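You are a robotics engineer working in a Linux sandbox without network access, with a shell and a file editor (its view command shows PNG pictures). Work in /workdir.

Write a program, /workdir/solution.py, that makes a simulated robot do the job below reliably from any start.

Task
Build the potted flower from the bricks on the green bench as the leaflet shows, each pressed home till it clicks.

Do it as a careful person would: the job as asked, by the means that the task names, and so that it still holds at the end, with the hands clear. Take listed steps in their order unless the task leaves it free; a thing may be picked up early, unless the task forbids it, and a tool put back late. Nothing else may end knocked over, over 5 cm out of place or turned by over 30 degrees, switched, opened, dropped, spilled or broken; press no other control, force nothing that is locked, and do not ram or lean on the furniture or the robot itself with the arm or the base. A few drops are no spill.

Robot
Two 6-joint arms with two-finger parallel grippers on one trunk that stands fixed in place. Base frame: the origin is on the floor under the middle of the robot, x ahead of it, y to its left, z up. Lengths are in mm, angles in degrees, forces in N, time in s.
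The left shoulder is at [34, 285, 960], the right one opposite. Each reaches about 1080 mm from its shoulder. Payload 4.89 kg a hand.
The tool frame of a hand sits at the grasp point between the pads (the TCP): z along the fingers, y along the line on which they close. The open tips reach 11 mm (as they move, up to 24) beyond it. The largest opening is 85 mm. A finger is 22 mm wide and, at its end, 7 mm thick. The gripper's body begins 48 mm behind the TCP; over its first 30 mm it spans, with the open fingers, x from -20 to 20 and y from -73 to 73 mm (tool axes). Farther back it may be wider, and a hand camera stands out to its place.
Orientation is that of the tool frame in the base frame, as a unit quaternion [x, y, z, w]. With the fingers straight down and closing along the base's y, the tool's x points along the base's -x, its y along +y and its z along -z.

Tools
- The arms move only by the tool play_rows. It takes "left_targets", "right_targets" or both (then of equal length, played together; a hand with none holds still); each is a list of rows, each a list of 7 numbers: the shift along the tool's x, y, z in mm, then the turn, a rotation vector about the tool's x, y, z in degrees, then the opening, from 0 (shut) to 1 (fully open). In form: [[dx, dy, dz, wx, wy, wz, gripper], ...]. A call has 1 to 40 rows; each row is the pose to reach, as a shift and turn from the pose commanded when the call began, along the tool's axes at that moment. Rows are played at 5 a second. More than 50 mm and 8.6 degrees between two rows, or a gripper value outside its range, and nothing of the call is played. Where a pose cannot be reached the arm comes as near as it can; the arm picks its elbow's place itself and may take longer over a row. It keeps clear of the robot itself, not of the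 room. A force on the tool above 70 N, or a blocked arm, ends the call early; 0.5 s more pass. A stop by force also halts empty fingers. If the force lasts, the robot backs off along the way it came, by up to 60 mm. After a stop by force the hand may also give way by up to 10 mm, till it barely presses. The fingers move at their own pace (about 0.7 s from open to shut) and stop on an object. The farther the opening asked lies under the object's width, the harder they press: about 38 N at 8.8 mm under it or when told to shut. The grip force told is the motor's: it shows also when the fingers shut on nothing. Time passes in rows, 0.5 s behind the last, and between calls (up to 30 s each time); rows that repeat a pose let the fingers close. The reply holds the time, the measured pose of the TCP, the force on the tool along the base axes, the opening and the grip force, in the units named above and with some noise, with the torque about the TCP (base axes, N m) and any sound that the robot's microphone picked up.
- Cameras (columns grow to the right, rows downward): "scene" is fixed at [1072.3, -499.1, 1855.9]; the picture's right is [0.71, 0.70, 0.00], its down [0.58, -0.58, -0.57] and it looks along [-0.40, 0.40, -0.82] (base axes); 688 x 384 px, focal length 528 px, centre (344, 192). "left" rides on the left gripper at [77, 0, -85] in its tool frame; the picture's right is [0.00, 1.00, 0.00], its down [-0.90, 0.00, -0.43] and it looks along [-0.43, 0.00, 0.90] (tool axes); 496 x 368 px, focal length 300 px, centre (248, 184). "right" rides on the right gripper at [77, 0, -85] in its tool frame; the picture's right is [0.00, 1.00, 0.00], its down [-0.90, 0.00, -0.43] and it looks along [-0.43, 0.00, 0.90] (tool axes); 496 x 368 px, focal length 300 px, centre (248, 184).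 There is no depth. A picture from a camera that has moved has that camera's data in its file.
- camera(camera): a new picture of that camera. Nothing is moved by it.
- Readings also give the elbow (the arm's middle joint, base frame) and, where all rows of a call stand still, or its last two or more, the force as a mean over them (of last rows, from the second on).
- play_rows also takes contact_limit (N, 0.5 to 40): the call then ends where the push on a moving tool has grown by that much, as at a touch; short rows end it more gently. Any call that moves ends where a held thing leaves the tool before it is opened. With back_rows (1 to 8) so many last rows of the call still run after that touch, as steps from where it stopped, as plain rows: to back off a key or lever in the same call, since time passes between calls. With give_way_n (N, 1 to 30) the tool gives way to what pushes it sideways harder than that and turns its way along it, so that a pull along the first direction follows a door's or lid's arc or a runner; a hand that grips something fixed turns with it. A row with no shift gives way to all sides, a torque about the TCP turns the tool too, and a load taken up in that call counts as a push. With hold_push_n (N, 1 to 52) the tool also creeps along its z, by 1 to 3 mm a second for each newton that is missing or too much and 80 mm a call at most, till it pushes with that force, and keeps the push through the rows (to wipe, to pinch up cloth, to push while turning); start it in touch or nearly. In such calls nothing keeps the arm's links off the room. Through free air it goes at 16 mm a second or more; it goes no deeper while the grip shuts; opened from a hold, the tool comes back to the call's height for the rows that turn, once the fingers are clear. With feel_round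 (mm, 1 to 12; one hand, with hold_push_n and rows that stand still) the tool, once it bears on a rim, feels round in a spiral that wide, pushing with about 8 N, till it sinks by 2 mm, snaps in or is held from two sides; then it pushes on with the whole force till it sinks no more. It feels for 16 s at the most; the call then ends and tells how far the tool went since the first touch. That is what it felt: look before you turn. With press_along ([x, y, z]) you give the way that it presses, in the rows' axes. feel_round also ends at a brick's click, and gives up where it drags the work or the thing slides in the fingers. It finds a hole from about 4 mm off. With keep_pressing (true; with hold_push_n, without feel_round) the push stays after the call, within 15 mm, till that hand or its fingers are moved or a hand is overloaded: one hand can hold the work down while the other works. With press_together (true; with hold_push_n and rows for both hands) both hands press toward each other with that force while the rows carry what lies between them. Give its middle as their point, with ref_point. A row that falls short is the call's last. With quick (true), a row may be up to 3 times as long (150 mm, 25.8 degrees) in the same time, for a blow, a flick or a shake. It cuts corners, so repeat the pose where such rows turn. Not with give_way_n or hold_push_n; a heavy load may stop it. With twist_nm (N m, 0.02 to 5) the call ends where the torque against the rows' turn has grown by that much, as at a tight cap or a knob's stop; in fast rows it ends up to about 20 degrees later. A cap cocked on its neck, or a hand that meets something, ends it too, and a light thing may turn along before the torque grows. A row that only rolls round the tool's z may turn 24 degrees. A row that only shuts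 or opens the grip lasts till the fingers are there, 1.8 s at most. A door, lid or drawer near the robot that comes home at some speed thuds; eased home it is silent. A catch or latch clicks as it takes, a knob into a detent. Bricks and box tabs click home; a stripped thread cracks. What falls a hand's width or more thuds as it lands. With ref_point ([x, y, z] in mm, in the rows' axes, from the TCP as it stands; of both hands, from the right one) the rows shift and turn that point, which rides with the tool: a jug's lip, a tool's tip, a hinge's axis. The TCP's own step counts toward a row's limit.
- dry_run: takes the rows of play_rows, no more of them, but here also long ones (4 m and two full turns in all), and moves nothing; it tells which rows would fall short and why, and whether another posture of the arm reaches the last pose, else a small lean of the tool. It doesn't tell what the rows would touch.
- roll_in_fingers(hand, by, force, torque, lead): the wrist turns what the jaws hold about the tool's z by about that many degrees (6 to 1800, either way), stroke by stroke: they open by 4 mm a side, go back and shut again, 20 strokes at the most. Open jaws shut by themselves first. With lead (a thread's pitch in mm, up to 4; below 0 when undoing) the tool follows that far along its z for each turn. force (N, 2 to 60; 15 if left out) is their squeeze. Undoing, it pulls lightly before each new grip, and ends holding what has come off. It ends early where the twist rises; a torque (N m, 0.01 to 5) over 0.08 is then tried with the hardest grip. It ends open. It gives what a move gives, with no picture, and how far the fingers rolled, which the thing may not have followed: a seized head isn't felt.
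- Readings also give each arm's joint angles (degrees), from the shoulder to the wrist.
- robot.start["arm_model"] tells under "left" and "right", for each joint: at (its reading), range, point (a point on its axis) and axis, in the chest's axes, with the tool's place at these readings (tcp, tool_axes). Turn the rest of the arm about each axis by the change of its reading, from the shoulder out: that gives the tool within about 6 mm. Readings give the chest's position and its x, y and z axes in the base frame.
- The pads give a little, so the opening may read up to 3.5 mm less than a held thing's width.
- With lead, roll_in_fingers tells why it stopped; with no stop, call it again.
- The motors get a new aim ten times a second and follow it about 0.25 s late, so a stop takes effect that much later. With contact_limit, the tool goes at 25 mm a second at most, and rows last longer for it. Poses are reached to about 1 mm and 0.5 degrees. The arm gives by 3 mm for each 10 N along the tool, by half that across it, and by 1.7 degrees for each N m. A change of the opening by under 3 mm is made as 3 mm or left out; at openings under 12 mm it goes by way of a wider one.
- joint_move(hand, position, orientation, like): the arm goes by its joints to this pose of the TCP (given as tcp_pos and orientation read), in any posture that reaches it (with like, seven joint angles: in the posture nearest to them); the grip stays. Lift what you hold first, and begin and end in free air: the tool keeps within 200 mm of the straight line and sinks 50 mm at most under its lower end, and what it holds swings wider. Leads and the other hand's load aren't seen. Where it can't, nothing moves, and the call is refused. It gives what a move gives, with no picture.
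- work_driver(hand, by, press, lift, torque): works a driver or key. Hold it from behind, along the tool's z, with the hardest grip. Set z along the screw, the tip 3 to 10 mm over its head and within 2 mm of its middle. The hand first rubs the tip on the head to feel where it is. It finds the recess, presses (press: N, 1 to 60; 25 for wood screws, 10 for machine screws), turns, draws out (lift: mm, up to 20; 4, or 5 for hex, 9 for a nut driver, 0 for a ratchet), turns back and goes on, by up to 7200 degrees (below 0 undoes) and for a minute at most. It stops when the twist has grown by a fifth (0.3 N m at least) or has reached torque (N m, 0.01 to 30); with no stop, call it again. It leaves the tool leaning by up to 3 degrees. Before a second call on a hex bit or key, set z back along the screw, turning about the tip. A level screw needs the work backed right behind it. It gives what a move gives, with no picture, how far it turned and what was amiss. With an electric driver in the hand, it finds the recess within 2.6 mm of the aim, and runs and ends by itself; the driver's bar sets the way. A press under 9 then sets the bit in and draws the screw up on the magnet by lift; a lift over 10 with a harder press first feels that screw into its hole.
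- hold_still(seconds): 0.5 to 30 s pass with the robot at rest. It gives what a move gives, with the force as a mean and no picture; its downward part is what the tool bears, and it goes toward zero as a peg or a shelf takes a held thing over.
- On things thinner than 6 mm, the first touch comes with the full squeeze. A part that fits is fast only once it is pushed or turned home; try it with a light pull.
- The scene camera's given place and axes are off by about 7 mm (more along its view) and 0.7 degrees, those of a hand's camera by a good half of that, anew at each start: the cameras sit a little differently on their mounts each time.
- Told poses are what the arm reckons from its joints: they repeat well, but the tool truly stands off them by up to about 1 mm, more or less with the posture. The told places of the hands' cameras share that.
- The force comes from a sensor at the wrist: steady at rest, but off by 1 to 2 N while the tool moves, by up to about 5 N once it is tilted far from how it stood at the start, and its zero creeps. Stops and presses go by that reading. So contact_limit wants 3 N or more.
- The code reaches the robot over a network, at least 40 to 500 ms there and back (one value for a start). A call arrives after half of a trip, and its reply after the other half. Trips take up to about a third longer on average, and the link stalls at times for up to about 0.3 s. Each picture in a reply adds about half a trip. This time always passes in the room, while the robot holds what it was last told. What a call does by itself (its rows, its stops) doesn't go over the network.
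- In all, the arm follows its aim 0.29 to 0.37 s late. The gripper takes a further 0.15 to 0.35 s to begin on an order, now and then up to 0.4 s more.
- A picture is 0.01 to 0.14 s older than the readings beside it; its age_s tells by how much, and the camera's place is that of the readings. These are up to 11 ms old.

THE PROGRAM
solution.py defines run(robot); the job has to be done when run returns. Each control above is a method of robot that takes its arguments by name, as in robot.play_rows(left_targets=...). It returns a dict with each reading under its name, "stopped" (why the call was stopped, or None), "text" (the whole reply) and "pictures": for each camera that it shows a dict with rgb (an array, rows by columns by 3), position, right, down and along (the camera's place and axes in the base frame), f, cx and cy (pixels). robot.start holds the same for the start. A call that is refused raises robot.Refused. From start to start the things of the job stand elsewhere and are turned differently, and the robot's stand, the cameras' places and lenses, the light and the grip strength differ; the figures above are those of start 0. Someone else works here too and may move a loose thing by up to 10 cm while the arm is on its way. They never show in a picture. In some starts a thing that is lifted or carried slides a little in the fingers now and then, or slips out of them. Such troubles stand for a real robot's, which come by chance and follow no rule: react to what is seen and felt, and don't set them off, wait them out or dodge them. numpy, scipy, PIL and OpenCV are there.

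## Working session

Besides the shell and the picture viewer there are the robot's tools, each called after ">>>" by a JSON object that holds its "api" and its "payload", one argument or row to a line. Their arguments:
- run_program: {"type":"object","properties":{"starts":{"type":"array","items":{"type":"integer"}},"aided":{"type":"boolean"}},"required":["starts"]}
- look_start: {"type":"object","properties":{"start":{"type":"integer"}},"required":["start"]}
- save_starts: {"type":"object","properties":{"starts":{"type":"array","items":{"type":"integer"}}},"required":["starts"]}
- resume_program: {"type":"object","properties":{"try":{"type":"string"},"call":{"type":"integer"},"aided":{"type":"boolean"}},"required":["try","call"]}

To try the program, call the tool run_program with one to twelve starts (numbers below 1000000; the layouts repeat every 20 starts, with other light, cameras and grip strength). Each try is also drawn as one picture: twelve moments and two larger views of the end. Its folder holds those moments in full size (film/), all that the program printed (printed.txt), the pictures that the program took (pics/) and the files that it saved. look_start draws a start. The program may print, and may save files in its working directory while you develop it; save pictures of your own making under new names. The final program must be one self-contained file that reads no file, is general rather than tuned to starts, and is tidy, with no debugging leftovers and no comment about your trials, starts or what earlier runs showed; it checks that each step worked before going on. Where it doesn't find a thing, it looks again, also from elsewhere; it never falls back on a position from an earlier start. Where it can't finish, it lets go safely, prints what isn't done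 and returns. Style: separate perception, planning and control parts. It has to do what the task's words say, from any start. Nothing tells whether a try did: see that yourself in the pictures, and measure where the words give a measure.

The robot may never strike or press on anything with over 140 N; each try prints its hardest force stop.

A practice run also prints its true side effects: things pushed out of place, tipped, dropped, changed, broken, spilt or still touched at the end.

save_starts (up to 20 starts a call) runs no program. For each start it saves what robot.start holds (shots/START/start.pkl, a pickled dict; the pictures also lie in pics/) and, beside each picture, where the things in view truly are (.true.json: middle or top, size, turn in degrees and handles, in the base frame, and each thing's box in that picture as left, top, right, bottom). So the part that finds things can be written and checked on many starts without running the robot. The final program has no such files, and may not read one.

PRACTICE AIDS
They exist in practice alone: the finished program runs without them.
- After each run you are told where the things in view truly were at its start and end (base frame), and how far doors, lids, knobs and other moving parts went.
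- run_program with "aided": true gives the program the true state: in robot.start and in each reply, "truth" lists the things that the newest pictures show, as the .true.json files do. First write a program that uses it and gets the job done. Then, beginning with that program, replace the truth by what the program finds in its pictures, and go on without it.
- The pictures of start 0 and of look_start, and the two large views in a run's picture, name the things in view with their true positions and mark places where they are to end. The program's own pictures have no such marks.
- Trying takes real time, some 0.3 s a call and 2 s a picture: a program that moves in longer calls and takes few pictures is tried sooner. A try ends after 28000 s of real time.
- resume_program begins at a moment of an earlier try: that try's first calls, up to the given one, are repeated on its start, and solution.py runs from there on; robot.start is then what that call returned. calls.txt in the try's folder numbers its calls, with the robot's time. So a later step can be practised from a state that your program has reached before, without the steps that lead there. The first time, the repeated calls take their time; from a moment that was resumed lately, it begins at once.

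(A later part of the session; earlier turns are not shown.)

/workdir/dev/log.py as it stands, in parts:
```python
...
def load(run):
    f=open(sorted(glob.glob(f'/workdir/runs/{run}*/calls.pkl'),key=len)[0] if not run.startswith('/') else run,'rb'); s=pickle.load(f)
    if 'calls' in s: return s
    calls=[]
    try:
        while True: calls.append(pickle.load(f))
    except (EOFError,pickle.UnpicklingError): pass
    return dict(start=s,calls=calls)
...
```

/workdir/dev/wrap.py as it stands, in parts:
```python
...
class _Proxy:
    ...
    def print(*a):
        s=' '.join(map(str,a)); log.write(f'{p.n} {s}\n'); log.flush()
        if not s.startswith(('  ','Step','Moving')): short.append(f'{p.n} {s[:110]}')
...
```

```bash
cd /workdir; cat src/c_plan.py
```

```text
# ======================================================================================================
# Planning
# ======================================================================================================

ROW_SHIFT, ROW_TURN = 40.0, 7.5
ROLL_LIMIT, ROLL_SPARE = 173.0, 6.0
AMPLE_GAP, TRAVEL_MARGIN, ARM_MARGIN = 30.0, 8.0, 4.0
HAND_OVER_BENCH, LINKS_OVER_BENCH = 3.0, 45.0
TIP_CLEARANCE, OPENING_SPARE = 0.8, 12.0
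LOOK_HEIGHT, LIFT, ABOVE_LEAFLET = 55.0, 30.0, 340.0
BUILDER, EASY_REACH = "right", (420.0, 880.0)
TILT_RANGE, EASY_TRANSFER = (-52.0, 80.0), 6.0
TRANSFER_TILTS = (0, 15, 25, 35, 45, 55, 70, -15, -30, -45, -51)
LANDING_RANKS = [round(1.3 * index + 0.02 * index ** 3) for index in range(40)]
ROUTE_RISES = (0, 15, 30, 50, 75, 105, 140, 180, 230, 290, 350)
PARKING = {"right": tool_pose((280, -560, 1250), -30), "left": tool_pose((317, 727, 1320), 70)}

Arm = namedtuple("Arm", "reached azimuth centres radii")


def arm_azimuth(side, wrists):
    """The heading of the arm's plane with the wrist at these places."""
    way = wrists - ARM_FOOT[side]
    spread = np.maximum(np.hypot(way[:, 0], way[:, 1]), WRIST_ASIDE + 1)
    return heading(way) - ARM_INWARD[side] * np.degrees(np.arcsin(WRIST_ASIDE / spread))


def arm_links(side, tools, roll_spare=ROLL_SPARE):
    """For a stack of tool poses: whether the arm reaches them, its heading, and balls that cover its links."""
    foot, approach = ARM_FOOT[side], tools[:, :3, 2]
    wrist = tools[:, :3, 3] - WRIST_TO_TCP * approach - foot
    azimuth = np.radians(arm_azimuth(side, wrist + foot))
    out = np.stack([np.cos(azimuth), np.sin(azimuth), 0 * azimuth], 1)
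    across = np.stack([-np.sin(azimuth), np.cos(azimuth), 0 * azimuth], 1)
    ahead = np.cross(approach, across)
    ahead /= np.maximum(np.linalg.norm(ahead, axis=1, keepdims=True), 1e-6)
    aside = ARM_INWARD[side] * across
    knuckle = wrist - WRIST_AHEAD * ahead
    forearm_end = knuckle - WRIST_ASIDE * aside
    span = np.linalg.norm(forearm_end, axis=1)
    rise = np.arctan2(forearm_end[:, 2], np.sum(forearm_end * out, 1))
    rise += np.arccos(np.clip((UPPER_ARM ** 2 + span ** 2 - FOREARM ** 2) / (2 * UPPER_ARM * span), -1, 1))
    elbow = UPPER_ARM * (out * np.cos(rise)[:, None] + np.outer(np.sin(rise), (0, 0, 1)))
    roll = np.degrees(np.arctan2(np.sum(tools[:, :3, 1] * ahead, 1), np.sum(tools[:, :3, 1] * across, 1)))
    reached = ((span < UPPER_ARM + FOREARM - 3) & (span > 150) & (np.abs(roll) < ROLL_LIMIT - roll_spare)
               & (np.abs(np.sum(approach * across, 1)) < 0.93))
    links = ((0.6 * elbow + 138 * aside, elbow + 138 * aside, 56, 4), (elbow, elbow + 160 * aside, 60, 4),
             (elbow, forearm_end, 46, 12), (forearm_end - 35 * aside, knuckle, 48, 6),
             (knuckle - 30 * ahead, wrist, 48, 5),
             (wrist - 25 * approach, wrist + (WRIST_TO_TCP - FLANGE_TO_TCP) * approach, FLANGE_RADIUS, 6))
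    centres = [a[:, None] + (b - a)[:, None] * np.linspace(0, 1, count)[:, None] for a, b, _, count in links]
    radii = np.concatenate([np.full(count, float(radius)) for _, _, radius, count in links])
    return Arm(reached, np.degrees(azimuth), np.concatenate(centres, 1) + foot, radii)


def place_balls(tools, balls):
    return balls[:, :3] @ tools[:, :3, :3].transpose(0, 2, 1) + tools[:, None, :3, 3]


def glide(side, start, goal, shift=ROW_SHIFT, turn=ROW_TURN):
    """Poses on the straight way from start to goal, one for each row, turning the way the wrist allows."""
    ends = np.stack([start, goal])
    azimuths = arm_azimuth(side, ends[:, :3, 3] - WRIST_TO_TCP * ends[:, :3, 2])
    angles = np.array([yaw_and_tilt(start), yaw_and_tilt(goal)])
    angles[:, 0] = azimuths + wrap(angles[:, 0] - azimuths)
    way, swing = goal[:3, 3] - start[:3, 3], angles[1] - angles[0]
    count = max(1, int(np.ceil(max(np.linalg.norm(way) / shift, np.linalg.norm(swing) / turn))))
    while True:
        shares = np.concatenate([[0], (np.arange(count) + 0.5) / count if count > 1 else [], [1]])
        places = start[:3, 3] + np.outer(shares, way)
        sway = arm_azimuth(side, places)
        sway -= sway[0] + shares * (sway[-1] - sway[0])
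        yaws, tilts = angles[0, 0] + shares * swing[0] + sway, angles[0, 1] + shares * swing[1]
        if np.hypot(np.diff(yaws), np.diff(tilts)).max() <= turn + 0.3:
            return [*tool_pose(places, yaws, tilts)[1:-1], goal]
        count += 1


def overhead(side, tool, height):
    """Poses at that height over the tool: straight above, drawn toward the arm's foot, turned or swung outward."""
    if tool[2, 3] > height - 1:
        return [tool]
    above, (yaw, tilt) = np.append(tool[:2, 3], height), yaw_and_tilt(tool)
    inward = (ARM_FOOT[side] - above) * (1, 1, 0)
    outward = ARM_INWARD[side] * np.cross((0, 0, 1), inward)
    return [tool_pose(above + pull * inward + swing * outward, yaw + turn, tilt) for pull, swing, turn
            in ((0, 0, 0), (0.1, 0, 0), (0.25, 0, 0), (0.05, 0, -25), (0.05, 0, 25), (0.05, 0.08, 0))]


def outward_at(side, tool):
    """The level direction from the arm's foot to the tool."""
    way = (tool[:3, 3] - ARM_FOOT[side]) * (1, 1, 0)
    return way / np.linalg.norm(way)


def swung_out(side, start, goal):
    """The pose half way between two, moved away from the arm's foot so that the way bends round it."""
    way = [start, *glide(side, start, goal)]
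    middle = way[len(way) // 2]
    return shifted(middle, outward_at(side, middle) * distance(start, goal) / 6)


class Room:
    """What an arm has to keep clear of: its stand, the bench, the leaflet, and all parts or the given ones."""

    def __init__(self, top, side=BUILDER, parts=None):
        self.side, self.bench = side, top.height
        self.boxes = stand_boxes(side) + top.fixtures + [part.box for part in (top.parts() if parts is None else parts)]

    def gaps(self, tools, opening, held=None, roll_spare=ROLL_SPARE):
        """Per tool pose: the gap left by the fingers and what they hold, and that of the rest of the arm."""
        tools = np.asarray(tools)
        arm = arm_links(self.side, tools, roll_spare)
        fingers, body = hand_balls(round(opening))
        if held is not None:
            fingers = np.vstack([fingers, part_balls(held)])
        centres = np.concatenate([arm.centres, place_balls(tools, body)], 1)
        radii = np.concatenate([arm.radii, body[:, 3]])
        floor = self.bench + np.repeat([LINKS_OVER_BENCH, HAND_OVER_BENCH], [len(arm.radii), len(body)])
        is_possible = arm.reached & (centres[..., 2] - radii > floor).all(1)
        finger_gap = box_gaps(place_balls(tools, fingers), fingers[:, 3], self.boxes, AMPLE_GAP)
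        return finger_gap, np.where(is_possible, box_gaps(centres, radii, self.boxes, AMPLE_GAP), -np.inf)

    def gap(self, tools, opening, held=None, roll_spare=ROLL_SPARE):
        return np.minimum(*self.gaps(tools, opening, held, roll_spare))

    def gap_from_above(self, tools, opening, held=None, roll_spare=ROLL_SPARE):
        """Per tool pose: the least gap on the last stretch of the way down to it."""
        stack = np.concatenate([shifted(np.asarray(tools), (0, 0, height)) for height in (0, 20, LOOK_HEIGHT)])
        fingers, arm = self.gaps(stack, opening, held, roll_spare)
        return np.minimum(fingers, arm - ARM_MARGIN).reshape(3, -1).min(0)

    def route(self, start, goal, opening, held=None):
        """The lowest clear way from start to goal as a list of row poses, or None."""
        ends, known = self.gap([start, goal], opening, held, 0), {}

        def is_clear(*stops):
            for first, second in pairwise(stops):
                leg = first.tobytes() + second.tobytes()
                if leg not in known:
                    known[leg] = self.gap(glide(self.side, first, second, 15.0), opening, held, 0).min()
                if first is not second and known[leg] < min(margin, max(ends.min(), -AMPLE_GAP) - 0.5):
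                    return False
            return True

        low, high = sorted([start[2, 3], goal[2, 3]])
        lowest = self.bench + ABOVE_LEAFLET if high > self.bench + 1.4 * ABOVE_LEAFLET else low
        for margin, rise in product((TRAVEL_MARGIN, 1.0) if ends[1] >= 0 else (), ROUTE_RISES):
            ups = islice((up for up in overhead(self.side, start, lowest + rise) if is_clear(start, up)), 2)
            downs = islice((down for down in overhead(self.side, goal, lowest + rise) if is_clear(down, goal)), 2)
            for up, down in product(ups, downs):
                for stops in ((up, down), (up, swung_out(self.side, up, down), down)):
                    if is_clear(*stops):
                        legs = [leg for leg in pairwise((start, *stops, goal)) if leg[0] is not leg[1]]
                        return [tool for leg in legs for tool in glide(self.side, *leg)]
        return None


def facing_yaw(side, spots):
    """The tool's yaw that has the camera on the near side and the wrist in the middle of its range."""
    return heading(np.asarray(spots) - ARM_FOOT[side])


def effort(start, tools):
    """A rough measure of how long the way to each pose takes."""
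    return np.linalg.norm(tools[:, :3, 3] - start[:3, 3], axis=1) / 2500 + (1 - tools[:, :3, 0] @ start[:3, 0]) / 8


def vantages(top, start, visited, lowest):
    """Poses of the builder's hand over the bench, best first by how much of interest its camera would newly see."""
    places = top.cells[::5, ::5][(grown(top.bare, 5) | cells_near(np.array([550, -50]), 250))[::5, ::5]]
    places = np.vstack([places + (0, 0, max(height, lowest)) for height in (190, 280)])
    tools = np.vstack([tool_pose(places, facing_yaw(BUILDER, places) + yaw) for yaw in (-90, -30, 30, 90, 160)])
    tools = tools[arm_links(BUILDER, tools).reached]
    for earlier in visited:
        far = np.linalg.norm(tools[:, :3, 3] - earlier[:3, 3], axis=1) > 120
        tools = tools[far | (tools[:, :3, 0] @ earlier[:3, 0] < 0.7)]
    interest = top.interest.ravel()
    chosen = np.argsort(-interest)[:1500]
    points = np.float32(top.cells.reshape(-1, 3)[chosen])
    gains = np.concatenate([well_seen(np.float32(batch @ CAMERA_MOUNT), points) @ interest[chosen]
                            for batch in np.array_split(tools, 10)])
    return tools[np.argsort(-gains / (1 + effort(start, tools)))[:200]]


def close_ups(spot, start, eyes):
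    """Poses of the builder's hand that show a spot from near by, best first: from another side than the eyes."""
    sight = carry(CAMERA_MOUNT, np.outer((190, 260, 340), (0, -0.17, 1)))
    yaws, tilts, depths = (grid.ravel() for grid in np.meshgrid(np.arange(0, 360, 20), (-25, 0, 20, 45), range(3)))
    tools = tool_pose((0, 0, 0), yaws, tilts)
    tools[:, :3, 3] = spot - np.einsum("nij,nj->ni", tools[:, :3, :3], sight[depths])
    lines = (tools @ CAMERA_MOUNT)[:, :3, 3] - spot
    lines /= np.linalg.norm(lines, axis=1, keepdims=True)
    sameness = np.max([lines @ (eye - spot) / np.linalg.norm(eye - spot) for eye in eyes] + [0 * tilts + 0.55], 0)
    return tools[np.argsort(effort(start, tools) + 0.15 * depths + np.abs(tilts) / 300 + 2 * sameness)]


def calibration_poses(top):
    """Close views of the base plate that differ in turn, height, offset and tilt."""
    middle = top.base[:3, 3]
    for yaw, ahead, aside, height, tilt in ((-100, 40, 25, 100, 0), (-45, 0, 0, 65, 0), (-20, 75, -55, 160, 0),
                                            (0, 15, 0, 90, 20), (45, 20, 0, 70, 0), (90, 50, -20, 95, 0),
                                            (145, 10, 0, 75, 0)):
        frame = level_pose(*middle, facing_yaw(BUILDER, middle) + yaw)
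        yield tool_pose(carry(frame, (ahead, aside, height)), heading(frame[:3, 0]), tilt)


Style = namedtuple("Style", "tilt skew slide lift", defaults=(0, 0, 0, 0))
Grasp = namedtuple("Grasp", "side part style tool width breadth opening")


def grips(part, bench, style=Style()):
    """Tool poses that have the part between the fingers by two opposite walls, with its width and its breadth there.

    The tool may tilt about the closing line, stand askew to the walls, slide along them and hold them higher up.
    """
    corners, floor = corners_of(part.box), bench + TIP_CLEARANCE + FINGER_WIDTH / 2 * abs(np.sin(np.radians(style.tilt)))
    low, high = corners[:, 2].min(), corners[:, 2].max()
    tip_height = max(floor, (low + high) / 2 - 5.2, high - 28) + style.lift
    for line, width, length in zip(part.pose[:3, :2].T, part.kind.size[:2], part.kind.size[1::-1]):
        if abs(line[2]) < 0.5 and width < FULL_OPENING - 12 and abs(style.slide) < length / 2 - 10:
            for side in (line, -line):
                tool = tool_pose((0, 0, 0), heading(side) - 90 + style.skew, style.tilt)
                tip = part.middle + 3 * tool[:3, 2] + style.slide * np.cross(side, (0, 0, 1))
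                tool[:3, 3] = (*tip[:2], tip_height) - tip_reach(width) * tool[:3, 2]
                yield tool, width, np.ptp(corners @ tool[:3, 1])


def grasps(room, part, styles):
    """The grasps in these styles that the arm can make, each with the gap that it leaves."""
    spare = OPENING_SPARE if room.side == BUILDER else 2 * OPENING_SPARE
    found = [Grasp(room.side, part, style, tool, width, breadth, min(FULL_OPENING, 2 * np.ceil((breadth + spare) / 2)))
             for style in styles for tool, width, breadth in grips(part, room.bench, style)]
    options = []
    for opening in {grasp.opening for grasp in found}:
        group = [grasp for grasp in found if grasp.opening == opening and grasp.breadth < opening - 6]
        if group:
            options += zip(group, room.gap_from_above([grasp.tool for grasp in group], opening))
    return [(grasp, gap) for grasp, gap in options if gap > 0.5]


def regrasp(top, grasp):
    """The same grasp on the part as the newest picture shows it, or None if it is no longer about there."""
    for part in top.fresh:
        if part.kind == grasp.part.kind and part.pose[:3, 2] @ grasp.part.pose[:3, 2] > 0.95:
            for tool, width, breadth in grips(part, top.height, grasp.style):
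                if (width == grasp.width and distance(tool, grasp.tool) < 12 and turn_between(tool, grasp.tool) < 12
                        and Room(top, grasp.side, top.parts(part)).gap_from_above([tool], grasp.opening, None, 0)[0] > -0.5):
                    return grasp._replace(part=part, tool=tool, breadth=breadth)
    return None


def as_held(grasp):
    """The part in the tool frame."""
    return Part(grasp.part.kind, inverse(grasp.tool) @ grasp.part.pose)


def discredit(grasp, failed):
    """A cost for being like one of the grasps that have failed."""
    return 4 * sum(distance(grasp.tool, tool) < 15 and turn_between(grasp.tool, tool) < 8 for tool in failed)


def seatings(top, number, held, width):
    """The turns of a held part in its slot at which the fingers and the arm stay clear, with tool pose and gap."""
    slot, room = SLOTS[number], Room(top, BUILDER, top.parts(built=number))
    turns = [level_pose(0, 0, 0, angle) for angle in range(0, 360, slot.kind.symmetry)]
    tools = top.base @ slot.place @ np.array(turns) @ inverse(held.pose)
    fingers, _ = room.gaps(tools, width + 1)
    _, arm = room.gaps(np.vstack([tools, shifted(tools, (0, 0, LOOK_HEIGHT))]), width + OPENING_SPARE)
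    return [(turn, tool, gap) for turn, tool, finger_gap, gap in zip(turns, tools, fingers, arm.reshape(2, -1).min(0))
            if finger_gap > -0.5 and gap > ARM_MARGIN]


def is_held_square(held):
    """Whether the part sits so in the fingers that a push along them goes straight through its middle."""
    return -held.pose[2, 2] > np.cos(np.radians(4)) and abs(held.middle[0]) < 6


def neighbour_clearance(top):
    """A small level shift away from a part of the same layer that is already in place."""
    slot, before = SLOTS[top.built], SLOTS[top.built - 1]
    away = top.base[:3, :3] @ slot.place[:3, 3] * (1, 1, 0)
    return 1.5 * away / np.linalg.norm(away) if before.step == slot.step else np.zeros(3)


def push_range(number):
    """The least and the most force for a slot's part. One that juts out levers on the stem, so it gets what it needs."""
    firm = min(30, 8 + 3 * len(studs_under(number)))
    return 0 if SLOTS[number].kind == SHORT_PETAL else firm, firm


def lies_in_slot(top, part):
    """Whether a loose part sits over the studs of the next slot, so that it only has to be pressed."""
    slot = SLOTS[top.built]
    offset = inverse(top.base @ slot.place) @ part.pose
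    return (part.kind == slot.kind and np.hypot(*offset[:2, 3]) < 2 and abs(offset[2, 3] - 2) < 4.5
            and offset[2, 2] > 0.99 and abs(wrap(heading(offset[:3, 0]), slot.kind.symmetry)) < 4)


def is_on_plant(top, part):
    """Whether a part lies on the plant or hangs close over it."""
    return is_over(part, top.plant, 30)


def prying_poses(top, side, tool, held, width):
    """Poses that lean a stuck part over its edge, in the direction in which the base plate gives most hold."""
    underside, options = corners_of(moved([held], tool)[0].box)[::2], []
    lean = np.degrees(np.arctan(50 / max(underside[:, 2].min() - top.height, 75)))
    for angle in range(0, 360, 20):
        way, axis = level_pose(0, 0, 0, angle)[:3, :2].T
        pivot = underside[(underside @ way).argmax()]
        tools = [pose(pivot, share * lean * axis) @ pose(-pivot) @ tool for share in np.linspace(0, 1, 25)]
        if Room(top, side).gaps(tools, width, None, 0)[1].min() > 0:
            options.append((((corners_of(top.plant[0].box) - pivot) @ way).max(), tools))
    return max(options, key=itemgetter(0), default=(0, [tool]))[1]


def pressing_poses(top, number, start):
    """Poses of the shut fingertips on a slot's part: over the middle of what bears it, then over its ends.

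    Above the stem a push on an end would lever the bloom off, so there the middle is pressed twice.
    """
    slot, studs = SLOTS[number], studs_under(number)
    frame = top.base @ slot.place @ pose((*studs.mean(0), slot.kind.top + tip_reach(0)))
    tools = tool_pose(frame[:3, 3], heading(frame[:3, 0]) + np.arange(0, 360, 90))
    gaps = Room(top).gaps(tools, 0)[1]
    tool = min(zip(tools, gaps), key=lambda way: awkwardness(*way) + turn_between(start, way[0]) / 100)[0]
    is_pot = all(other.kind != STEM for other in SLOTS[:number + 1])
    return [shifted(tool, frame[:3, 0] * x) for x in ((0, -PITCH, PITCH) if is_pot else (0, 0))]


def awkwardness(tool, gap):
    """Small where the wrist is near the middle of its range and the arm has room."""
    return abs(wrap(yaw_and_tilt(tool)[0] - facing_yaw(BUILDER, tool[:3, 3]))) / 60 + max(0, 25 - gap) / 5


def direct_grasps(top, part, number, others):
    """The grasps from straight above that let the builder set the part in a slot, as (cost, grasp)."""
    if part.stands_on(top.height):
        for grasp, gap in grasps(Room(top, BUILDER, others), part, [Style()]):
            ways = seatings(top, number, as_held(grasp), grasp.width)
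            if ways:
                yield (min(awkwardness(*way[1:]) for way in ways) + awkwardness(grasp.tool, AMPLE_GAP)
                       + max(0, 6 - gap) + (grasp.width > 40), grasp)


def is_handy(top, part, without):
    """Whether the builder can take the part from straight above, even when the plant has grown up to its slot."""
    numbers = [number for number in range(top.built, len(SLOTS)) if SLOTS[number].kind == part.kind]
    return all(any(direct_grasps(top, part, number, top.parts(without, number))) for number in numbers[-1:])


def orient_base(top):
    """Of the two ways that the leaves can point on the square base plate, picks the one with more room to work."""
    def cost(base):
        top.base, total = base, 0.0
        for number, slot in enumerate(SLOTS):
            total += min((awkwardness(tool, gap) for grip, width, _ in grips(Part(slot.kind, np.eye(4)), 0.0)
                          for _, tool, gap in seatings(top, number, Part(slot.kind, inverse(grip)), width)),
                         default=100)
        return total

    top.base = min(turned(top.base, (0, 90)), key=cost)


def free_spots(top, radius, near, without=None):
    """Places on the bench, well in from its edge; the best first: near by and with free bench for that radius."""
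    bench = top.bare
    for part in top.loose + top.plant[:1]:
        bench |= cells_near(part.middle, part.kind.size[0] / 2 + 2 * CELL)
    bench = closed(np.pad(bench, 5), 5)[5:-5, 5:-5] & ~top.cluttered
    inland = cv2.distanceTransform(np.uint8(np.pad(bench, 1)), cv2.DIST_L2, 5)[1:-1, 1:-1] * CELL
    spots = top.cells[inland > radius + CELL]
    clearance = box_gaps(spots[:, None] + (0, 0, 5), 0.0, Room(top, BUILDER, top.parts(without)).boxes, radius)
    cost = np.linalg.norm(spots - near, axis=1) + 12 * (radius - clearance)
    return spots[[index for index in np.argsort(cost) if clearance[index] > radius / 2]]


def fingertip_height(tool, opening):
    """The height of the fingers' lowest corner."""
    return tool[2, 3] + tip_reach(opening) * tool[2, 2] - FINGER_WIDTH / 2 * abs(tool[2, 0])


def landing(held, width, spot, yaw, tilt):
    """The tool pose that sets a held part down on the spot, as low as part and fingers allow."""
    tool = tool_pose((0, 0, 0), yaw, tilt)
    part = moved([held], tool)[0]
    return shifted(tool, spot - (*part.middle[:2], min(part.lowest, fingertip_height(tool, width))))


def landings(top, side, held, width, start, tilt, without=None):
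    """Tool poses that set a held part down on free bench in the builder's easy reach, those near the start first."""
    room, roll = Room(top, side, top.parts(without)), wrap(yaw_and_tilt(start)[0] - facing_yaw(side, start[:3, 3]))
    spots = free_spots(top, np.hypot(*held.kind.size[:2]) / 2 + 18, start[:3, 3], without)
    reach = np.linalg.norm((spots - ARM_FOOT[BUILDER])[:, :2], axis=1)
    spots = spots[(np.linalg.norm(spots - top.base[:3, 3], axis=1) > 150)
                  & (reach > EASY_REACH[0]) & (reach < EASY_REACH[1])]
    rolls = sorted((roll, *range(-150, 151, 30)), key=lambda other: abs(other - roll))
    for spot in spots[[rank for rank in LANDING_RANKS if rank < len(spots)]]:
        tools = np.array([landing(held, width, spot, facing_yaw(side, spot) + yaw, tilt) for yaw in rolls])
        yield from tools[room.gap_from_above(tools, width + OPENING_SPARE, held) > 6][:5:2]


def righting_tilts(held):
    """Tilts of the tool at which to set a held part down, each with how far from upright it then still is.

    A plate that is let go at a slant falls onto its underside.
    """
    level = np.degrees(np.arctan2(held.pose[0, 2], -held.pose[2, 2]))
    for rest in (0, 90, 180) if held.kind.height == BRICK else (0, 30, 58, 68, 180):
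        tilts = [tilt for tilt in wrap(level + np.array([-rest, rest])) if TILT_RANGE[0] < tilt < TILT_RANGE[1]]
        yield from ((tilt, rest) for tilt in dict.fromkeys(np.round(tilts, 3)))


Transfer = namedtuple("Transfer", "cost grasp landing")


def transfer_styles(stands):
    return [Style(*style) for style in product(TRANSFER_TILTS, (0, -12, 12, -24, 24) if stands else (0, -20, 20),
                                               (0, -16, 16, -32, 32), (0,) if stands else (0, 2, 5))]


def lean_of(part):
    return np.degrees(np.arccos(np.clip(part.pose[2, 2], -1, 1)))


def clears_bench(grasp, tilt):
    """Whether the hand and the wrist stay off the bench when the part is set down at that tilt."""
    tool, body = landing(as_held(grasp), grasp.width, np.zeros(3), 0, tilt), hand_balls(round(grasp.opening))[1]
    return (carry(tool, (0, 0, -FLANGE_TO_TCP))[2] - FLANGE_RADIUS > LINKS_OVER_BENCH
            and (carry(tool, body[:, :3])[:, 2] - body[:, 3]).min() > HAND_OVER_BENCH)


def transfer_options(top, part, others, failed):
    """Grasps of either arm, as (cost, grasp, the tilt at which to set the part down again); the cheapest first."""
    styles, lean, groups = transfer_styles(part.stands_on(top.height)), lean_of(part), defaultdict(list)
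    is_raised = part.lowest > top.height + 2
    for side in ARM_FOOT:
        for grasp, gap in grasps(Room(top, side, others), part, styles):
            for tilt, rest in righting_tilts(as_held(grasp)):
                if (rest < lean + 10 or is_raised) and clears_bench(grasp, tilt):
                    cost = grasp_cost(grasp, gap) + abs(tilt) / 30 + rest / 20 + discredit(grasp, failed)
                    groups[side, rest].append((cost + 8 * (rest > max(0, lean - 45) and not is_raised), grasp, tilt))
    return sorted((way for ways in groups.values() for way in nsmallest(6, ways, itemgetter(0))), key=itemgetter(0))


def grasp_cost(grasp, gap):
    tilt, skew, slide, lift = np.abs(grasp.style)
    return (tilt / 30 + skew / 6 + slide / 8 + lift / 2 + max(0, 10 - gap) / 2 + 5 * abs(as_held(grasp).pose[1, 2])
            + 4 * (grasp.side != BUILDER))


def lands_well(top, part, without):
    """Whether the builder can take a part that is set down so or, if it stays on its side or back, turn it on."""
    part = put_down(part, top.height)
    if part.upright:
        return is_handy(top, part, without)
    if lean_of(part) < 75:
        return True
    styles = [style for style in transfer_styles(False) if not style.skew and not style.lift]
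    ways = grasps(Room(top, BUILDER, top.parts(without)), part, styles)
    return any(rest < lean_of(part) - 45 and clears_bench(grasp, tilt) for grasp, gap in ways
               if gap > 10 for tilt, rest in righting_tilts(as_held(grasp)))


def plan_transfer(top, part, starts, failed):
    """A grasp and a landing pose that bring a part within the builder's reach or nearer to upright, or None."""
    for cost, grasp, tilt in transfer_options(top, part, top.parts(part), failed):
        room, held = Room(top, grasp.side, top.parts(part)), as_held(grasp)
        if room.route(starts[grasp.side], shifted(grasp.tool, (0, 0, LOOK_HEIGHT)), FULL_OPENING):
            tools = landings(top, grasp.side, held, grasp.width, grasp.tool, tilt, part)
            for tool in islice((tool for tool in tools if lands_well(top, moved([held], tool)[0], part)), 4):
                if room.route(shifted(grasp.tool, (0, 0, LIFT)), shifted(tool, (0, 0, LIFT)), grasp.width, held):
                    return Transfer(cost, grasp, tool)
    return None


def make_way(top, part, cost, failed):
    """The loose parts that bar a grasp on this one at much less than that cost; their places are to stay free."""
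    def gap(parts):
        return Room(top, grasp.side, parts).gap_from_above([grasp.tool], grasp.opening)[0]

    for least, grasp, _ in transfer_options(top, part, top.plant, failed)[:1]:
        if least < cost - 3:
            blockers = [other for other in top.loose if other is not part and gap([other]) < min(6, gap([]))]
            hand = carry(grasp.tool, [(0, 0, 0), (0, 0, -100), CAMERA_MOUNT[:3, 3]])
            for spot in [*hand, *(other.middle for other in blockers)]:
                top.cluttered |= cells_near(spot, 60)
            return blockers
    return []


def best_transfer(top, parts, starts, failed):
    """The easiest transfer of one of these parts or, if none is easy, of a part that is in their way; or None."""
    def cheapest(choice):
        return min(filter(None, (plan_transfer(top, part, starts, failed) for part in choice)),
                   key=itemgetter(0), default=Transfer(np.inf, None, None))

    plan = cheapest(parts)
    if plan.cost > EASY_TRANSFER:
        blockers = [other for part in parts for other in make_way(top, part, plan.cost, failed)]
        plan = min(plan, cheapest(blockers), key=itemgetter(0))
    return plan if plan.grasp else None
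```

```bash
cd /workdir; cat src/d_control.py; cat dev/t_map.py dev/common.py dev/wrap.py dev/x_drop.py
```

```text
# ======================================================================================================
# Control
# ======================================================================================================

TOUCH, PRYING_PUSH = 5.0, 6.0
PUSHES, SPLAY = (8, 14, 21, 30), 0.04
HOME_WITHIN, MOST_SLIDE = 1.8, 5.0


class Hand:
    """One arm. Every move is reckoned from the measured pose, so errors do not add up."""

    def __init__(self, robot, side):
        self.robot, self.side = robot, side
        self.reading = robot.start
        self.asked_opening = FULL_OPENING
        self.camera_fix = None
        self.click_heights, self.has_heard_pop = [], False

    @property
    def pose(self):
        tool = pose(self.reading[f"{self.side}_tcp_pos"])
        tool[:3, :3] = Rotation.from_quat(self.reading[f"{self.side}_orientation"]).as_matrix()
        return tool

    @property
    def height(self):
        return self.pose[2, 3]

    @property
    def opening(self):
        return self.reading[f"{self.side}_width"]

    def note(self, reply):
        self.reading, heard = reply, str(reply.get("heard", ""))
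        self.has_heard_pop |= "pop" in heard
        if "click" in heard:
            self.click_heights.append(self.height)
        return reply

    def view(self):
        return View(self.robot.camera(camera=self.side)["pictures"][self.side], self.camera_fix, self.opening)

    def as_seen_in(self, view, tool):
        """The pose to ask for so that the tool stands as planned against the things in a view just taken."""
        return self.pose @ inverse(view.tool) @ tool

    def play(self, tools, opening=None, **options):
        """Plays one row for each pose; tells why the call was stopped, or None."""
        if opening is not None:
            self.asked_opening = float(np.clip(opening, 0, FULL_OPENING))
        steps = inverse(self.pose) @ np.array(tools)
        turns = Rotation.from_matrix(steps[:, :3, :3]).as_rotvec(degrees=True)
        rows = np.c_[steps[:, :3, 3], turns, np.full(len(steps), self.asked_opening / FULL_OPENING)].round(4)
        try:
            return self.note(self.robot.play_rows(**{f"{self.side}_targets": rows.tolist()}, **options))["stopped"]
        except self.robot.Refused as refusal:
            raise Trouble(f"a move was refused ({refusal})") from refusal

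    def follow(self, tools, opening=None, within=3.0):
        """Goes through free air and comes to rest at the last pose."""
        goal, tools = tools[-1], list(tools)
        for _ in range(2):
            while tools:
                start = self.pose
                count = next((i for i, tool in enumerate(tools) if i == 38 or turn_between(start, tool) > 160),
                             len(tools))
                leg, tools = tools[:count], tools[count:]
                stopped = self.play(leg + [leg[-1]] * 2, opening)
                if stopped:
                    raise Trouble(f"the {self.side} arm was {stopped.split(';')[0]}")
                if distance(self.pose, leg[-1]) > 8 or turn_between(self.pose, leg[-1]) > 4:
                    raise Trouble(f"the {self.side} arm fell short of its goal")
            if distance(self.pose, goal) <= within and turn_between(self.pose, goal) < 1:
                return
            tools = glide(self.side, self.pose, goal)

    def move(self, goal, opening=None, within=3.0):
        self.follow(glide(self.side, self.pose, goal, 25.0), opening, within)

    def rise(self, height):
        self.move(shifted(self.pose, (0, 0, height)))

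    def feel(self, goal, limit=TOUCH):
        """Goes slowly toward the goal; tells whether a touch ended the move."""
        return bool(self.play(glide(self.side, self.pose, goal, 3.0), contact_limit=limit))

    def set_fingers(self, opening):
        self.play([self.pose] * 3, opening)

    def push(self, force, before):
        """Changes the push. The arm splays outward under it, so the aim is drawn in by as much."""
        inward = -SPLAY * (force - before) * outward_at(self.side, self.pose)
        self.play([shifted(self.pose, inward)] * 6, hold_push_n=force)

    def pry(self, tools):
        """Leans through these poses under a light push, then lifts a little and comes back upright."""
        self.play(tools, hold_push_n=PRYING_PUSH, press_along=(-self.pose[2, :3]).tolist())
        count = 1 + min(range(len(tools)), key=lambda index: turn_between(tools[index], self.pose))
        lift = (0, 0, max(0.0, self.height - tools[count - 1][2, 3]) + STUD_HEIGHT + 6)
        self.play([shifted(tool, lift) for tool in [tools[count - 1], *tools[:count][::-3], tools[0], tools[0]]])

    def has_clicked_at(self, height):
        """Other things in the room click too, so only a click at the depth of the seat counts."""
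        return any(heard_at < height + HOME_WITHIN for heard_at in self.click_heights)

    def press_home(self, seat_height, least, most):
        """Pushes harder step by step till it has clicked, and eases off; False if the part slid in the fingers."""
        for before, force in pairwise((0, *PUSHES)):
            self.push(force, before)
            has_slid = self.height < seat_height - MOST_SLIDE
            if has_slid or force >= most or force >= least and self.has_clicked_at(seat_height):
                break
        self.push(1, force)
        return not has_slid

    def rest(self, seconds):
        self.note(self.robot.hold_still(seconds=seconds))
import sys; sys.path.insert(0,'/workdir/dev')
from common import *
from log import load
ims=[]
for stop in (31,108,138,266):
    top,d=state('021_start24',stop); im=np.uint8((top.bench_votes+3)*42); im=cv2.cvtColor(cv2.resize(im,None,fx=4,fy=4,interpolation=0),cv2.COLOR_GRAY2BGR)
    f=lambda p:(int((p[1]+1230)/15*4),int(p[0]/15*4))
    for p in top.parts(): cv2.circle(im,f(p.middle),3,(0,0,255),-1)
    for c in top.clues: cv2.circle(im,f(c.spot),5,(255,0,0),1)
    cv2.circle(im,f((435,-218)),6,(0,255,0),1); ims.append(im)
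L=load('021_start24'); sc=[c for c in L['calls'] if c[0]=='camera' and 'scene' in c[2]['pictures']][0][2]['pictures']['scene']['rgb']
ims.append(cv2.resize(np.uint8(sc)[...,::-1],ims[0].shape[1::-1])); ims.append(cv2.resize(lab(View([c for c in L['calls'] if c[0]=='camera' and 'scene' in c[2]['pictures']][0][2]['pictures']['scene'])),ims[0].shape[1::-1]))
mont(ims,2,'/tmp/m.png',1)
import pickle,json,sys,time,os
for _f in ('a_model','b_see','b_see2','b_see3','c_plan','d_control','e_job'):
    exec(compile(open(f'/workdir/src/{_f}.py').read(),f'/workdir/src/{_f}.py','exec'))
from mont import mont
np.set_printoptions(suppress=True,precision=2,linewidth=200)
NAMES={'blue base plate':BASE,'orange two-by-four brick':POT,'black two-by-four building plate':SOIL,'green two-by-two brick':STEM,'green two-by-six building plate':LEAVES,'red two-by-four brick':LONG_PETAL,'red two-by-two brick':SHORT_PETAL,'yellow two-by-two brick':HEART,'white two-by-two building tile':CAP}
def parts_of(truth): return [Part(NAMES[t['name']],level_pose(*t['centre'][:2],t['foot_top_z'][0],t['yaw'])) for t in truth if t['name'] in NAMES]
PAL=np.uint8([(255,0,255),(150,190,160),(128,128,128),(255,255,255),(0,0,0),(0,0,220),(0,128,255),(0,230,230),(0,120,0),(220,60,0)])
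def lab(v):
    im=PAL[v.labels].copy(); im[~v.open_field]//=2; return im
def draw(v,groups,k=2,others=()):
    im=cv2.resize(np.uint8(v.rgb[...,::-1]),None,fx=k,fy=k,interpolation=cv2.INTER_CUBIC)
    for g in groups:
        p,_,_=visible_edges(v,g,[o for o in others if o not in g]); u=v.project(p); u=u[v.look_up(v.open_field,u)]
        for x,y in (u*k).astype(int): im[y:y+1,x:x+1]=(255,255,0)
    return im
def state(run,i):
    d=pickle.load(open(f'/tmp/st_{run}_{i}.pkl','rb')); top=Worktop(); top.__dict__.update(d['top']); P=lambda p:Part(Kind(*p[0]),p[1])
    top.loose=[P(p) for p in top.loose]; top.clues=[Clue(*c) for c in top.clues]; d['held']=d['held'] and P(d['held']); return top,d
def view_of(L,i,fix=None):
    j=i; side=L['calls'][i][1]['camera']
    while L['calls'][j][0]=='camera': j-=1
    return View(L['calls'][i][2]['pictures'][side],fix,L['calls'][j][2][side+'_width'])

# ---- development logger (not part of the final program)
import pickle as _pickle, time as _time, traceback as _tb, resource as _res, builtins as _b
_run=run
class _Proxy:
    def __init__(s,r):
        s._r=r; s.start=r.start; s.Refused=r.Refused; s.n=0; s.pics=0; s.f=open('calls.pkl','wb'); _pickle.dump(r.start,s.f)
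    def __getattr__(s,n):
        f=getattr(s._r,n)
        def g(**kw):
            s.n+=1; s.pics+=n=='camera'
            try: r=f(**kw)
            except Exception as e:
                _pickle.dump((n,kw,{'refused':str(e)}),s.f); raise
            _pickle.dump((n,kw,r),s.f); s.f.flush()
            if 'leant' in r.get('text',''): print('!!!',[l for l in r['text'].split('\n') if 'leant' in l])
            return r
        return g
def run(robot):
    global print
    p=_Proxy(robot); log=open('log.txt','w'); t=_time.time(); short=[]
    def print(*a):
        s=' '.join(map(str,a)); log.write(f'{p.n} {s}\n'); log.flush()
        if not s.startswith(('  ','Step','Moving')): short.append(f'{p.n} {s[:110]}')
    try: globals().get('experiment',_run)(p)
    except Exception: print('CRASH',_tb.format_exc()[-100:]); log.write(_tb.format_exc())
    finally:
        p.f.close(); log.close()
        _b.print('\n'.join(short[-4:]))
        _b.print(f'{len(short)} notes, {p.n} calls, {p.pics} pics, cpu {_time.process_time():.0f}s, real {_time.time()-t:.0f}s, rss {_res.getrusage(0).ru_maxrss//1024}MB')

# ---- development logger: deliberate drops
def experiment(robot):
    dice=np.random.default_rng(int(abs(sum(robot.start['left_tcp_pos'])+sum(robot.start['right_tcp_pos'])+float(np.sum(robot.start['pictures']['scene']['position'])))*100))
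    due=set(dice.choice(15,4,replace=False).tolist()); print('   drops',sorted(due))
    old=Job.aim
    def aim(self):
        top,hand=self.top,self.hand
        if top.built in due:
            due.remove(top.built)
            opts=seatings(top,top.built,self.held,self.held_width)
            if opts:
                turn,tool,_=min(opts,key=lambda o:awkwardness(*o[1:])+turn_between(hand.pose,o[1])/150)
                goal=shifted(tool,(0,0,LIFT)); way=self.route(goal)
                if way:
                    start=hand.pose; back=dice.choice([0,8,20,35,55,90]); 
                    path=[start]+[t for a,b in pairwise([start]+way) for t in glide(hand.side,a,b,3.0)]
                    k=max(i for i,t in enumerate(path) if i==0 or distance(t,goal)>=back)
                    self.travel(path[k]); w=hand.opening
                    hand.set_fingers(w+8); hand.set_fingers(0)
                    raise Trouble(f'DROPPED {self.held.kind} slot {top.built} back {back}')
        return old(self)
    Job.aim=aim
    _run(robot)
```

```bash
cd /workdir; cp -r src src_bak_0920; cat dev/ed.py dev/log.py | head -60; cat > dev/t_scan.py <<'E'
import sys,glob,os,re; sys.path.insert(0,'/workdir/dev')
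from log import load
for d in sorted(glob.glob('/workdir/runs/01[67]_*')+glob.glob('/workdir/runs/02[01]_*')):
    r=os.path.basename(d)
    try: L=load(r)
    except Exception as e: print(r,e); continue
    C=L['calls']; notouch=[]
    for i,c in enumerate(C[:-2]):
        if c[0]=='play_rows' and 'contact_limit' in c[1] and not c[2].get('stopped') and 'refused' not in c[2]:
            side='right' if 'right_targets' in c[1] else 'left'
            n=C[i+1]
            if c[1][side+'_targets'][-1][6]==0 and n[0]=='play_rows' and n[1].get(side+'_targets',[[0]*7])[-1][6]>0 and c[2][side+'_width']>4: notouch.append(i)
    steps=[int(l.split()[0]) for l in open(d+'/log.txt') if ' Step ' in l]
    cams=[sum(c[0]=='camera' for c in C[a:b]) for a,b in zip([0]+steps,steps+[len(C)])]
    print(r,len(C),'notouch',notouch,'looks/slot',cams)
E
OMP_NUM_THREADS=1 python3 dev/t_scan.py
```

```text
def sub(path, old, new):
    s = open(path).read()
    assert s.count(old) == 1, (path, old, s.count(old))
    open(path, 'w').write(s.replace(old, new))
def between(path, a, b, new):
    s = open(path).read(); i = s.index(a); j = s.index(b, i)
    open(path, 'w').write(s[:i] + new + s[j:])
import sys,pickle,glob,numpy as np
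from scipy.spatial.transform import Rotation as R
np.set_printoptions(suppress=True,precision=2,linewidth=200)
def load(run):
    f=open(sorted(glob.glob(f'/workdir/runs/{run}*/calls.pkl'),key=len)[0] if not run.startswith('/') else run,'rb'); s=pickle.load(f)
    if 'calls' in s: return s
    calls=[]
    try:
        while True: calls.append(pickle.load(f))
    except (EOFError,pickle.UnpicklingError): pass
    return dict(start=s,calls=calls)
def yt(q):
    M=R.from_quat(q).as_matrix(); return round(np.degrees(np.arctan2(M[1,1],M[0,1]))-90),round(np.degrees(np.arctan2(M[2,0],-M[2,2])))
def line(i,c):
    n,kw,r=c
    if 'refused' in r: return f'{i} {n} REFUSED {r["refused"][:200]}'
    if n=='camera': return f'{i} camera {kw["camera"]}'
    side='left' if 'left_targets' in kw or kw.get('hand')=='left' else 'right'
    rows=kw.get(side+'_targets',[[0]*7])
    o={k:v for k,v in kw.items() if 'targets' not in k}
    if side+'_tcp_pos' not in r: return f'{i} {n} {r.get("text")[:300]}'
    return f"{i} t{r['time_s']:.0f} {n[:4]} {side[0]} n{len(rows)} g{rows[-1][6]*85:.0f} {o or ''} p{np.array(r[side+'_tcp_pos'])} {yt(r[side+'_orientation'])} F{np.array(r[side+'_contact_force'])} w{r[side+'_width']} {r.get('heard') or ''} {(r['stopped'] or '')[:70]}"
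if __name__=='__main__':
    L=load(sys.argv[1]); a=int(sys.argv[2]) if len(sys.argv)>2 else 0; b=int(sys.argv[3]) if len(sys.argv)>3 else 10**6
    for i,c in enumerate(L['calls']):
        if a<=i<b: print(line(i,c))
016_start10 443 notouch [87] looks/slot [30, 3, 3, 3, 3, 3, 3, 6, 6, 3, 3, 3, 3, 3, 3, 0]
016_start12 663 notouch [] looks/slot [25, 3, 3, 3, 16, 3, 3, 3, 3, 3, 3, 3, 3, 3, 36, 0]
016_start13 472 notouch [] looks/slot [31, 3, 3, 3, 4, 4, 3, 3, 3, 3, 3, 3, 3, 3, 3, 0]
016_start14 384 notouch [] looks/slot [16, 3, 3, 3, 4, 4, 3, 3, 3, 3, 3, 3, 3, 3, 3, 0]
016_start4 449 notouch [249] looks/slot [26, 3, 3, 3, 4, 9, 3, 3, 3, 3, 3, 3, 3, 3, 3, 0]
016_start9 495 notouch [] looks/slot [29, 3, 3, 3, 4, 4, 3, 3, 3, 3, 6, 3, 3, 3, 3, 0]
017_start15 431 notouch [] looks/slot [24, 3, 3, 3, 3, 3, 3, 3, 3, 6, 3, 3, 3, 3, 3, 0]
017_start16 813 notouch [] looks/slot [311]
017_start18 379 notouch [] looks/slot [20, 3, 3, 3, 3, 3, 3, 3, 3, 3, 3, 3, 3, 3, 3, 0]
017_start21 647 notouch [] looks/slot [35, 3, 3, 3, 33, 3, 6, 3, 3, 3, 3, 3, 3, 3, 3, 0]
017_start28 513 notouch [] looks/slot [28, 3, 6, 4, 4, 4, 3, 3, 6, 3, 3, 3, 3, 6, 3, 0]
017_start32 412 notouch [] looks/slot [27, 3, 3, 3, 3, 3, 6, 3, 3, 3, 3, 3, 3, 3, 3, 0]
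020_start22 1088 notouch [] looks/slot [41, 6, 3, 3, 3, 15, 3, 3, 3, 68, 106]
020_start23 818 notouch [] looks/slot [41, 3, 3, 3, 20, 3, 41, 3, 167]
020_start25 1203 notouch [] looks/slot [25, 211, 3, 3, 3, 72, 15, 3, 3, 3, 3, 3, 3, 3, 11, 0]
020_start26 1003 notouch [] looks/slot [48, 3, 3, 3, 137, 4, 6, 3, 7, 7, 3, 3, 27]
020_start29 722 notouch [60] looks/slot [77, 3, 3, 3, 3, 3, 3, 151]
020_start30 536 notouch [] looks/slot [29, 3, 3, 14, 3, 3, 11, 5, 3, 3, 15, 3, 3, 3, 3, 0]
021_start22 739 notouch [108, 224, 556] looks/slot [43, 22, 3, 3, 3, 11, 7, 3, 3, 18, 19, 3, 3, 3, 4, 0]
021_start23 576 notouch [492] looks/slot [40, 3, 3, 3, 11, 3, 11, 3, 3, 3, 3, 22, 3, 3, 3, 0]
021_start24 845 notouch [68, 286] looks/slot [23, 83, 29, 164]
021_start26 1495 notouch [] looks/slot [25, 3, 3, 3, 15, 3, 3, 3, 5, 3, 3, 3, 13, 3, 425]
021_start27 625 notouch [] looks/slot [26, 4, 3, 4, 4, 23, 12, 3, 3, 3, 3, 3, 3, 5, 3, 0]
021_start29 786 notouch [] looks/slot [31, 3, 3, 3, 3, 3, 7, 14, 196]
```

```bash
cd /workdir; for a in "016_start10 87" "016_start4 249" "020_start29 60" "021_start22 108" "021_start22 224" "021_start22 556" "021_start23 492" "021_start24 68" "021_start24 286"; do set -- $a; echo "== $a"; python3 dev/log.py $1 $(($2-2)) $(($2+3)); awk -v n=$2 '$1>n-16 && $1<=n+1' runs/$1/log.txt | cut -c1-170; done
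```

```text
== 016_start10 87
85 t212 play r n17 g0  p[ 545.8 -123.8  795.3] (23, -30) F[-0.4  0.2  1.2] w31.7  
86 camera right
87 t217 play r n10 g0 {'contact_limit': 5.0} p[ 529.4 -131.3  778.7] (23, -30) F[-0.2  0.   1.1] w31.7  
88 t218 play r n3 g44  p[ 529.5 -131.3  778.7] (23, -30) F[-0.2  0.3  1.4] w44.0  
89 t220 play r n6 g44  p[ 529.4 -131.2  834.5] (23, -30) F[-0.6  0.3  0.6] w44.0  
78 Moving the orange 2x4 brick to where it is easier to take.
78    6.3 right (-30, 24, 0, 0) [913. 170. 749.] [-0.  0.  1.] [ 546. -124.  766.] [ 23. -30.]
== 016_start4 249
247 t529 play r n3 g0  p[485.9  76.  808.5] (-9, 0) F[ 0.1 -0.6  0.3] w63.6  
248 camera right
249 t531 play r n5 g0 {'contact_limit': 5.0} p[486.   76.6 800.9] (-9, 0) F[ 0.1 -0.1  3.1] w63.6  
250 t533 play r n3 g76  p[486.   75.8 799.4] (-9, 0) F[ 0.3 -0.3  0.9] w76.0  
251 t535 play r n6 g76  p[485.9  75.9 854.6] (-9, 0) F[ 0.  -0.7  0. ] w76.0  
236    first 3.6
241    end -2.8 []
246    end -2.4 []
249    stick [0.82 0.33 0.81]
== 020_start29 60
58 t160 play r n10 g0  p[685.  173.4 791.2] (47, -30) F[ 0.2 -1.2  0.8] w63.5  
59 camera right
60 t165 play r n9 g0 {'contact_limit': 5.0} p[677.6 165.7 772.5] (47, -30) F[-0.1 -0.9  0.6] w63.5  
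61 t166 play r n3 g76  p[677.5 165.7 772.6] (47, -30) F[-0.1 -0.4  0.2] w75.6  
62 t168 play r n6 g76  p[678.6 165.4 827.3] (47, -30) F[-0.1 -0.8 -0.7] w75.6  
50 Moving the red 2x4 brick to where it is easier to take.
50    2.0 right (-30, 0, 0, 0) [887. 159. 749.] [-0.  0.  1.] [685. 175. 762.] [ 47. -30.]
== 021_start22 108
106 t312 play r n20 g0  p[461.7  31.6 793.1] (79, -45) F[-1.7  0.9  0. ] w31.7  
107 camera right
108 t317 play r n10 g0 {'contact_limit': 5.0} p[461.9  28.9 769.1] (79, -45) F[-2.   0.6  0.3] w31.7  
109 t320 play r n3 g44  p[462.   28.9 769.1] (79, -45) F[-1.6  0.4  0.2] w43.6  
110 t322 play r n6 g44  p[462.   29.1 823.7] (79, -45) F[-2.2  0.8 -0.2] w43.6  
98 Moving the red 2x4 brick to where it is easier to take.
98    3.0 right (-45, 0, 0, 0) [1050.  -38.  749.] [-0.  0.  1.] [462.  31. 765.] [ 79. -45.]
== 021_start22 224
222 t638 play r n34 g0  p[430.3 218.3 799. ] (60, -45) F[-1.3 -0.9 -1.4] w65.9  
223 camera right
224 t644 play r n11 g0 {'contact_limit': 5.0} p[429.2 212.9 771.3] (60, -45) F[-0.9 -0.2  0.2] w65.9  
225 t646 play r n3 g78  p[429.2 212.9 771.3] (60, -45) F[-0.8 -0.3 -0.6] w77.8  
226 t648 play r n6 g78  p[429.  212.6 825.8] (60, -45) F[-1.2 -1.4 -0.6] w77.8  
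215 Moving the orange 2x4 brick to where it is easier to take.
215    8.0 right (45, -20, 0, 0) [603. 161. 755.] [ 0.38 -0.93  0.  ] [431. 219. 770.] [ 60. -45.]
== 021_start22 556
554 t1396 play r n16 g0  p[791.3  43.1 793.7] (-237, -45) F[-3.8  4.2 -0.4] w31.7  
555 camera right
556 t1402 play r n9 g0 {'contact_limit': 5.0} p[793.3  38.1 770.8] (-237, -45) F[-4.1  3.8 -0.2] w31.7  
557 t1404 play r n3 g44  p[793.3  38.2 771. ] (-237, -45) F[-3.9  3.5 -0.1] w43.6  
558 t1406 play r n6 g44  p[793.3  38.  825.9] (-237, -45) F[-3.3  4.3 -0.9] w43.6  
548 Moving the red 2x4 brick to where it is easier to take.
548    4.0 right (45, 0, 0, 0) [779.  60. 771.] [-0.56  0.83  0.  ] [791.  43. 764.] [-237.  -45.]
== 021_start23 492
490 t1056 play r n13 g0  p[415.7 104.1 793.6] (-183, -45) F[-0.9  3.2 -2.2] w31.5  
491 camera right
492 t1061 play r n11 g0 {'contact_limit': 5.0} p[425.4 104.7 766. ] (-183, -45) F[-1.9  2.4 -3.4] w31.5  
493 t1063 play r n3 g44  p[425.4 104.6 766.1] (-183, -45) F[-1.8  2.5 -2.7] w43.7  
494 t1065 play r n6 g44  p[425.9 105.1 820.7] (-183, -45) F[-1.   2.1 -3.6] w43.7  
482 Moving the red 2x2 brick to where it is easier to take.
482    3.0 right (45, 0, 0, 0) [406. 106. 756.] [ 0.91 -0.42  0.  ] [416. 104. 764.] [-183.  -45.]
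== 021_start24 68
66 t203 play r n10 g0  p[696.7  39.1 796.2] (36, -30) F[0.7 1.9 0.9] w31.9  
67 camera right
68 t208 play r n9 g0 {'contact_limit': 5.0} p[690.2  34.7 774.9] (36, -30) F[0.1 1.4 1.6] w31.9  
69 t211 play r n3 g44  p[690.3  34.7 775. ] (36, -30) F[0.5 1.6 1.9] w43.9  
70 t213 play r n6 g44  p[690.2  34.7 830.4] (36, -30) F[0.3 1.4 1. ] w43.9  
58 Moving the red 2x2 brick to where it is easier to take.
58    4.0 right (-30, 12, 0, 0) [770. 187. 749.] [-0. -0.  1.] [697.  39. 767.] [ 36. -30.]
== 021_start24 286
284 t804 play r n18 g0  p[ 435.6 -217.3  796.6] (88, 45) F[ 0.3 -2.1  0.9] w63.6  
285 camera right
286 t809 play r n14 g0 {'contact_limit': 5.0} p[ 436.3 -218.   759.2] (88, 45) F[-0.2 -2.4  0.8] w63.6  
287 t811 play r n3 g76  p[ 436.2 -218.   759.2] (88, 45) F[-0.3 -2.2  0.6] w76.1 thud 
288 t814 play r n6 g76  p[ 435.7 -218.2  814.4] (88, 45) F[ 0.3 -2.   0.2] w76.1  
275    stick [0.39 0.28 0.37]
276 Prying the orange 2x4 brick off the plant.
281    stick [0.   0.66 0.  ]
283    stick [0.73 0.83 0.35]
```

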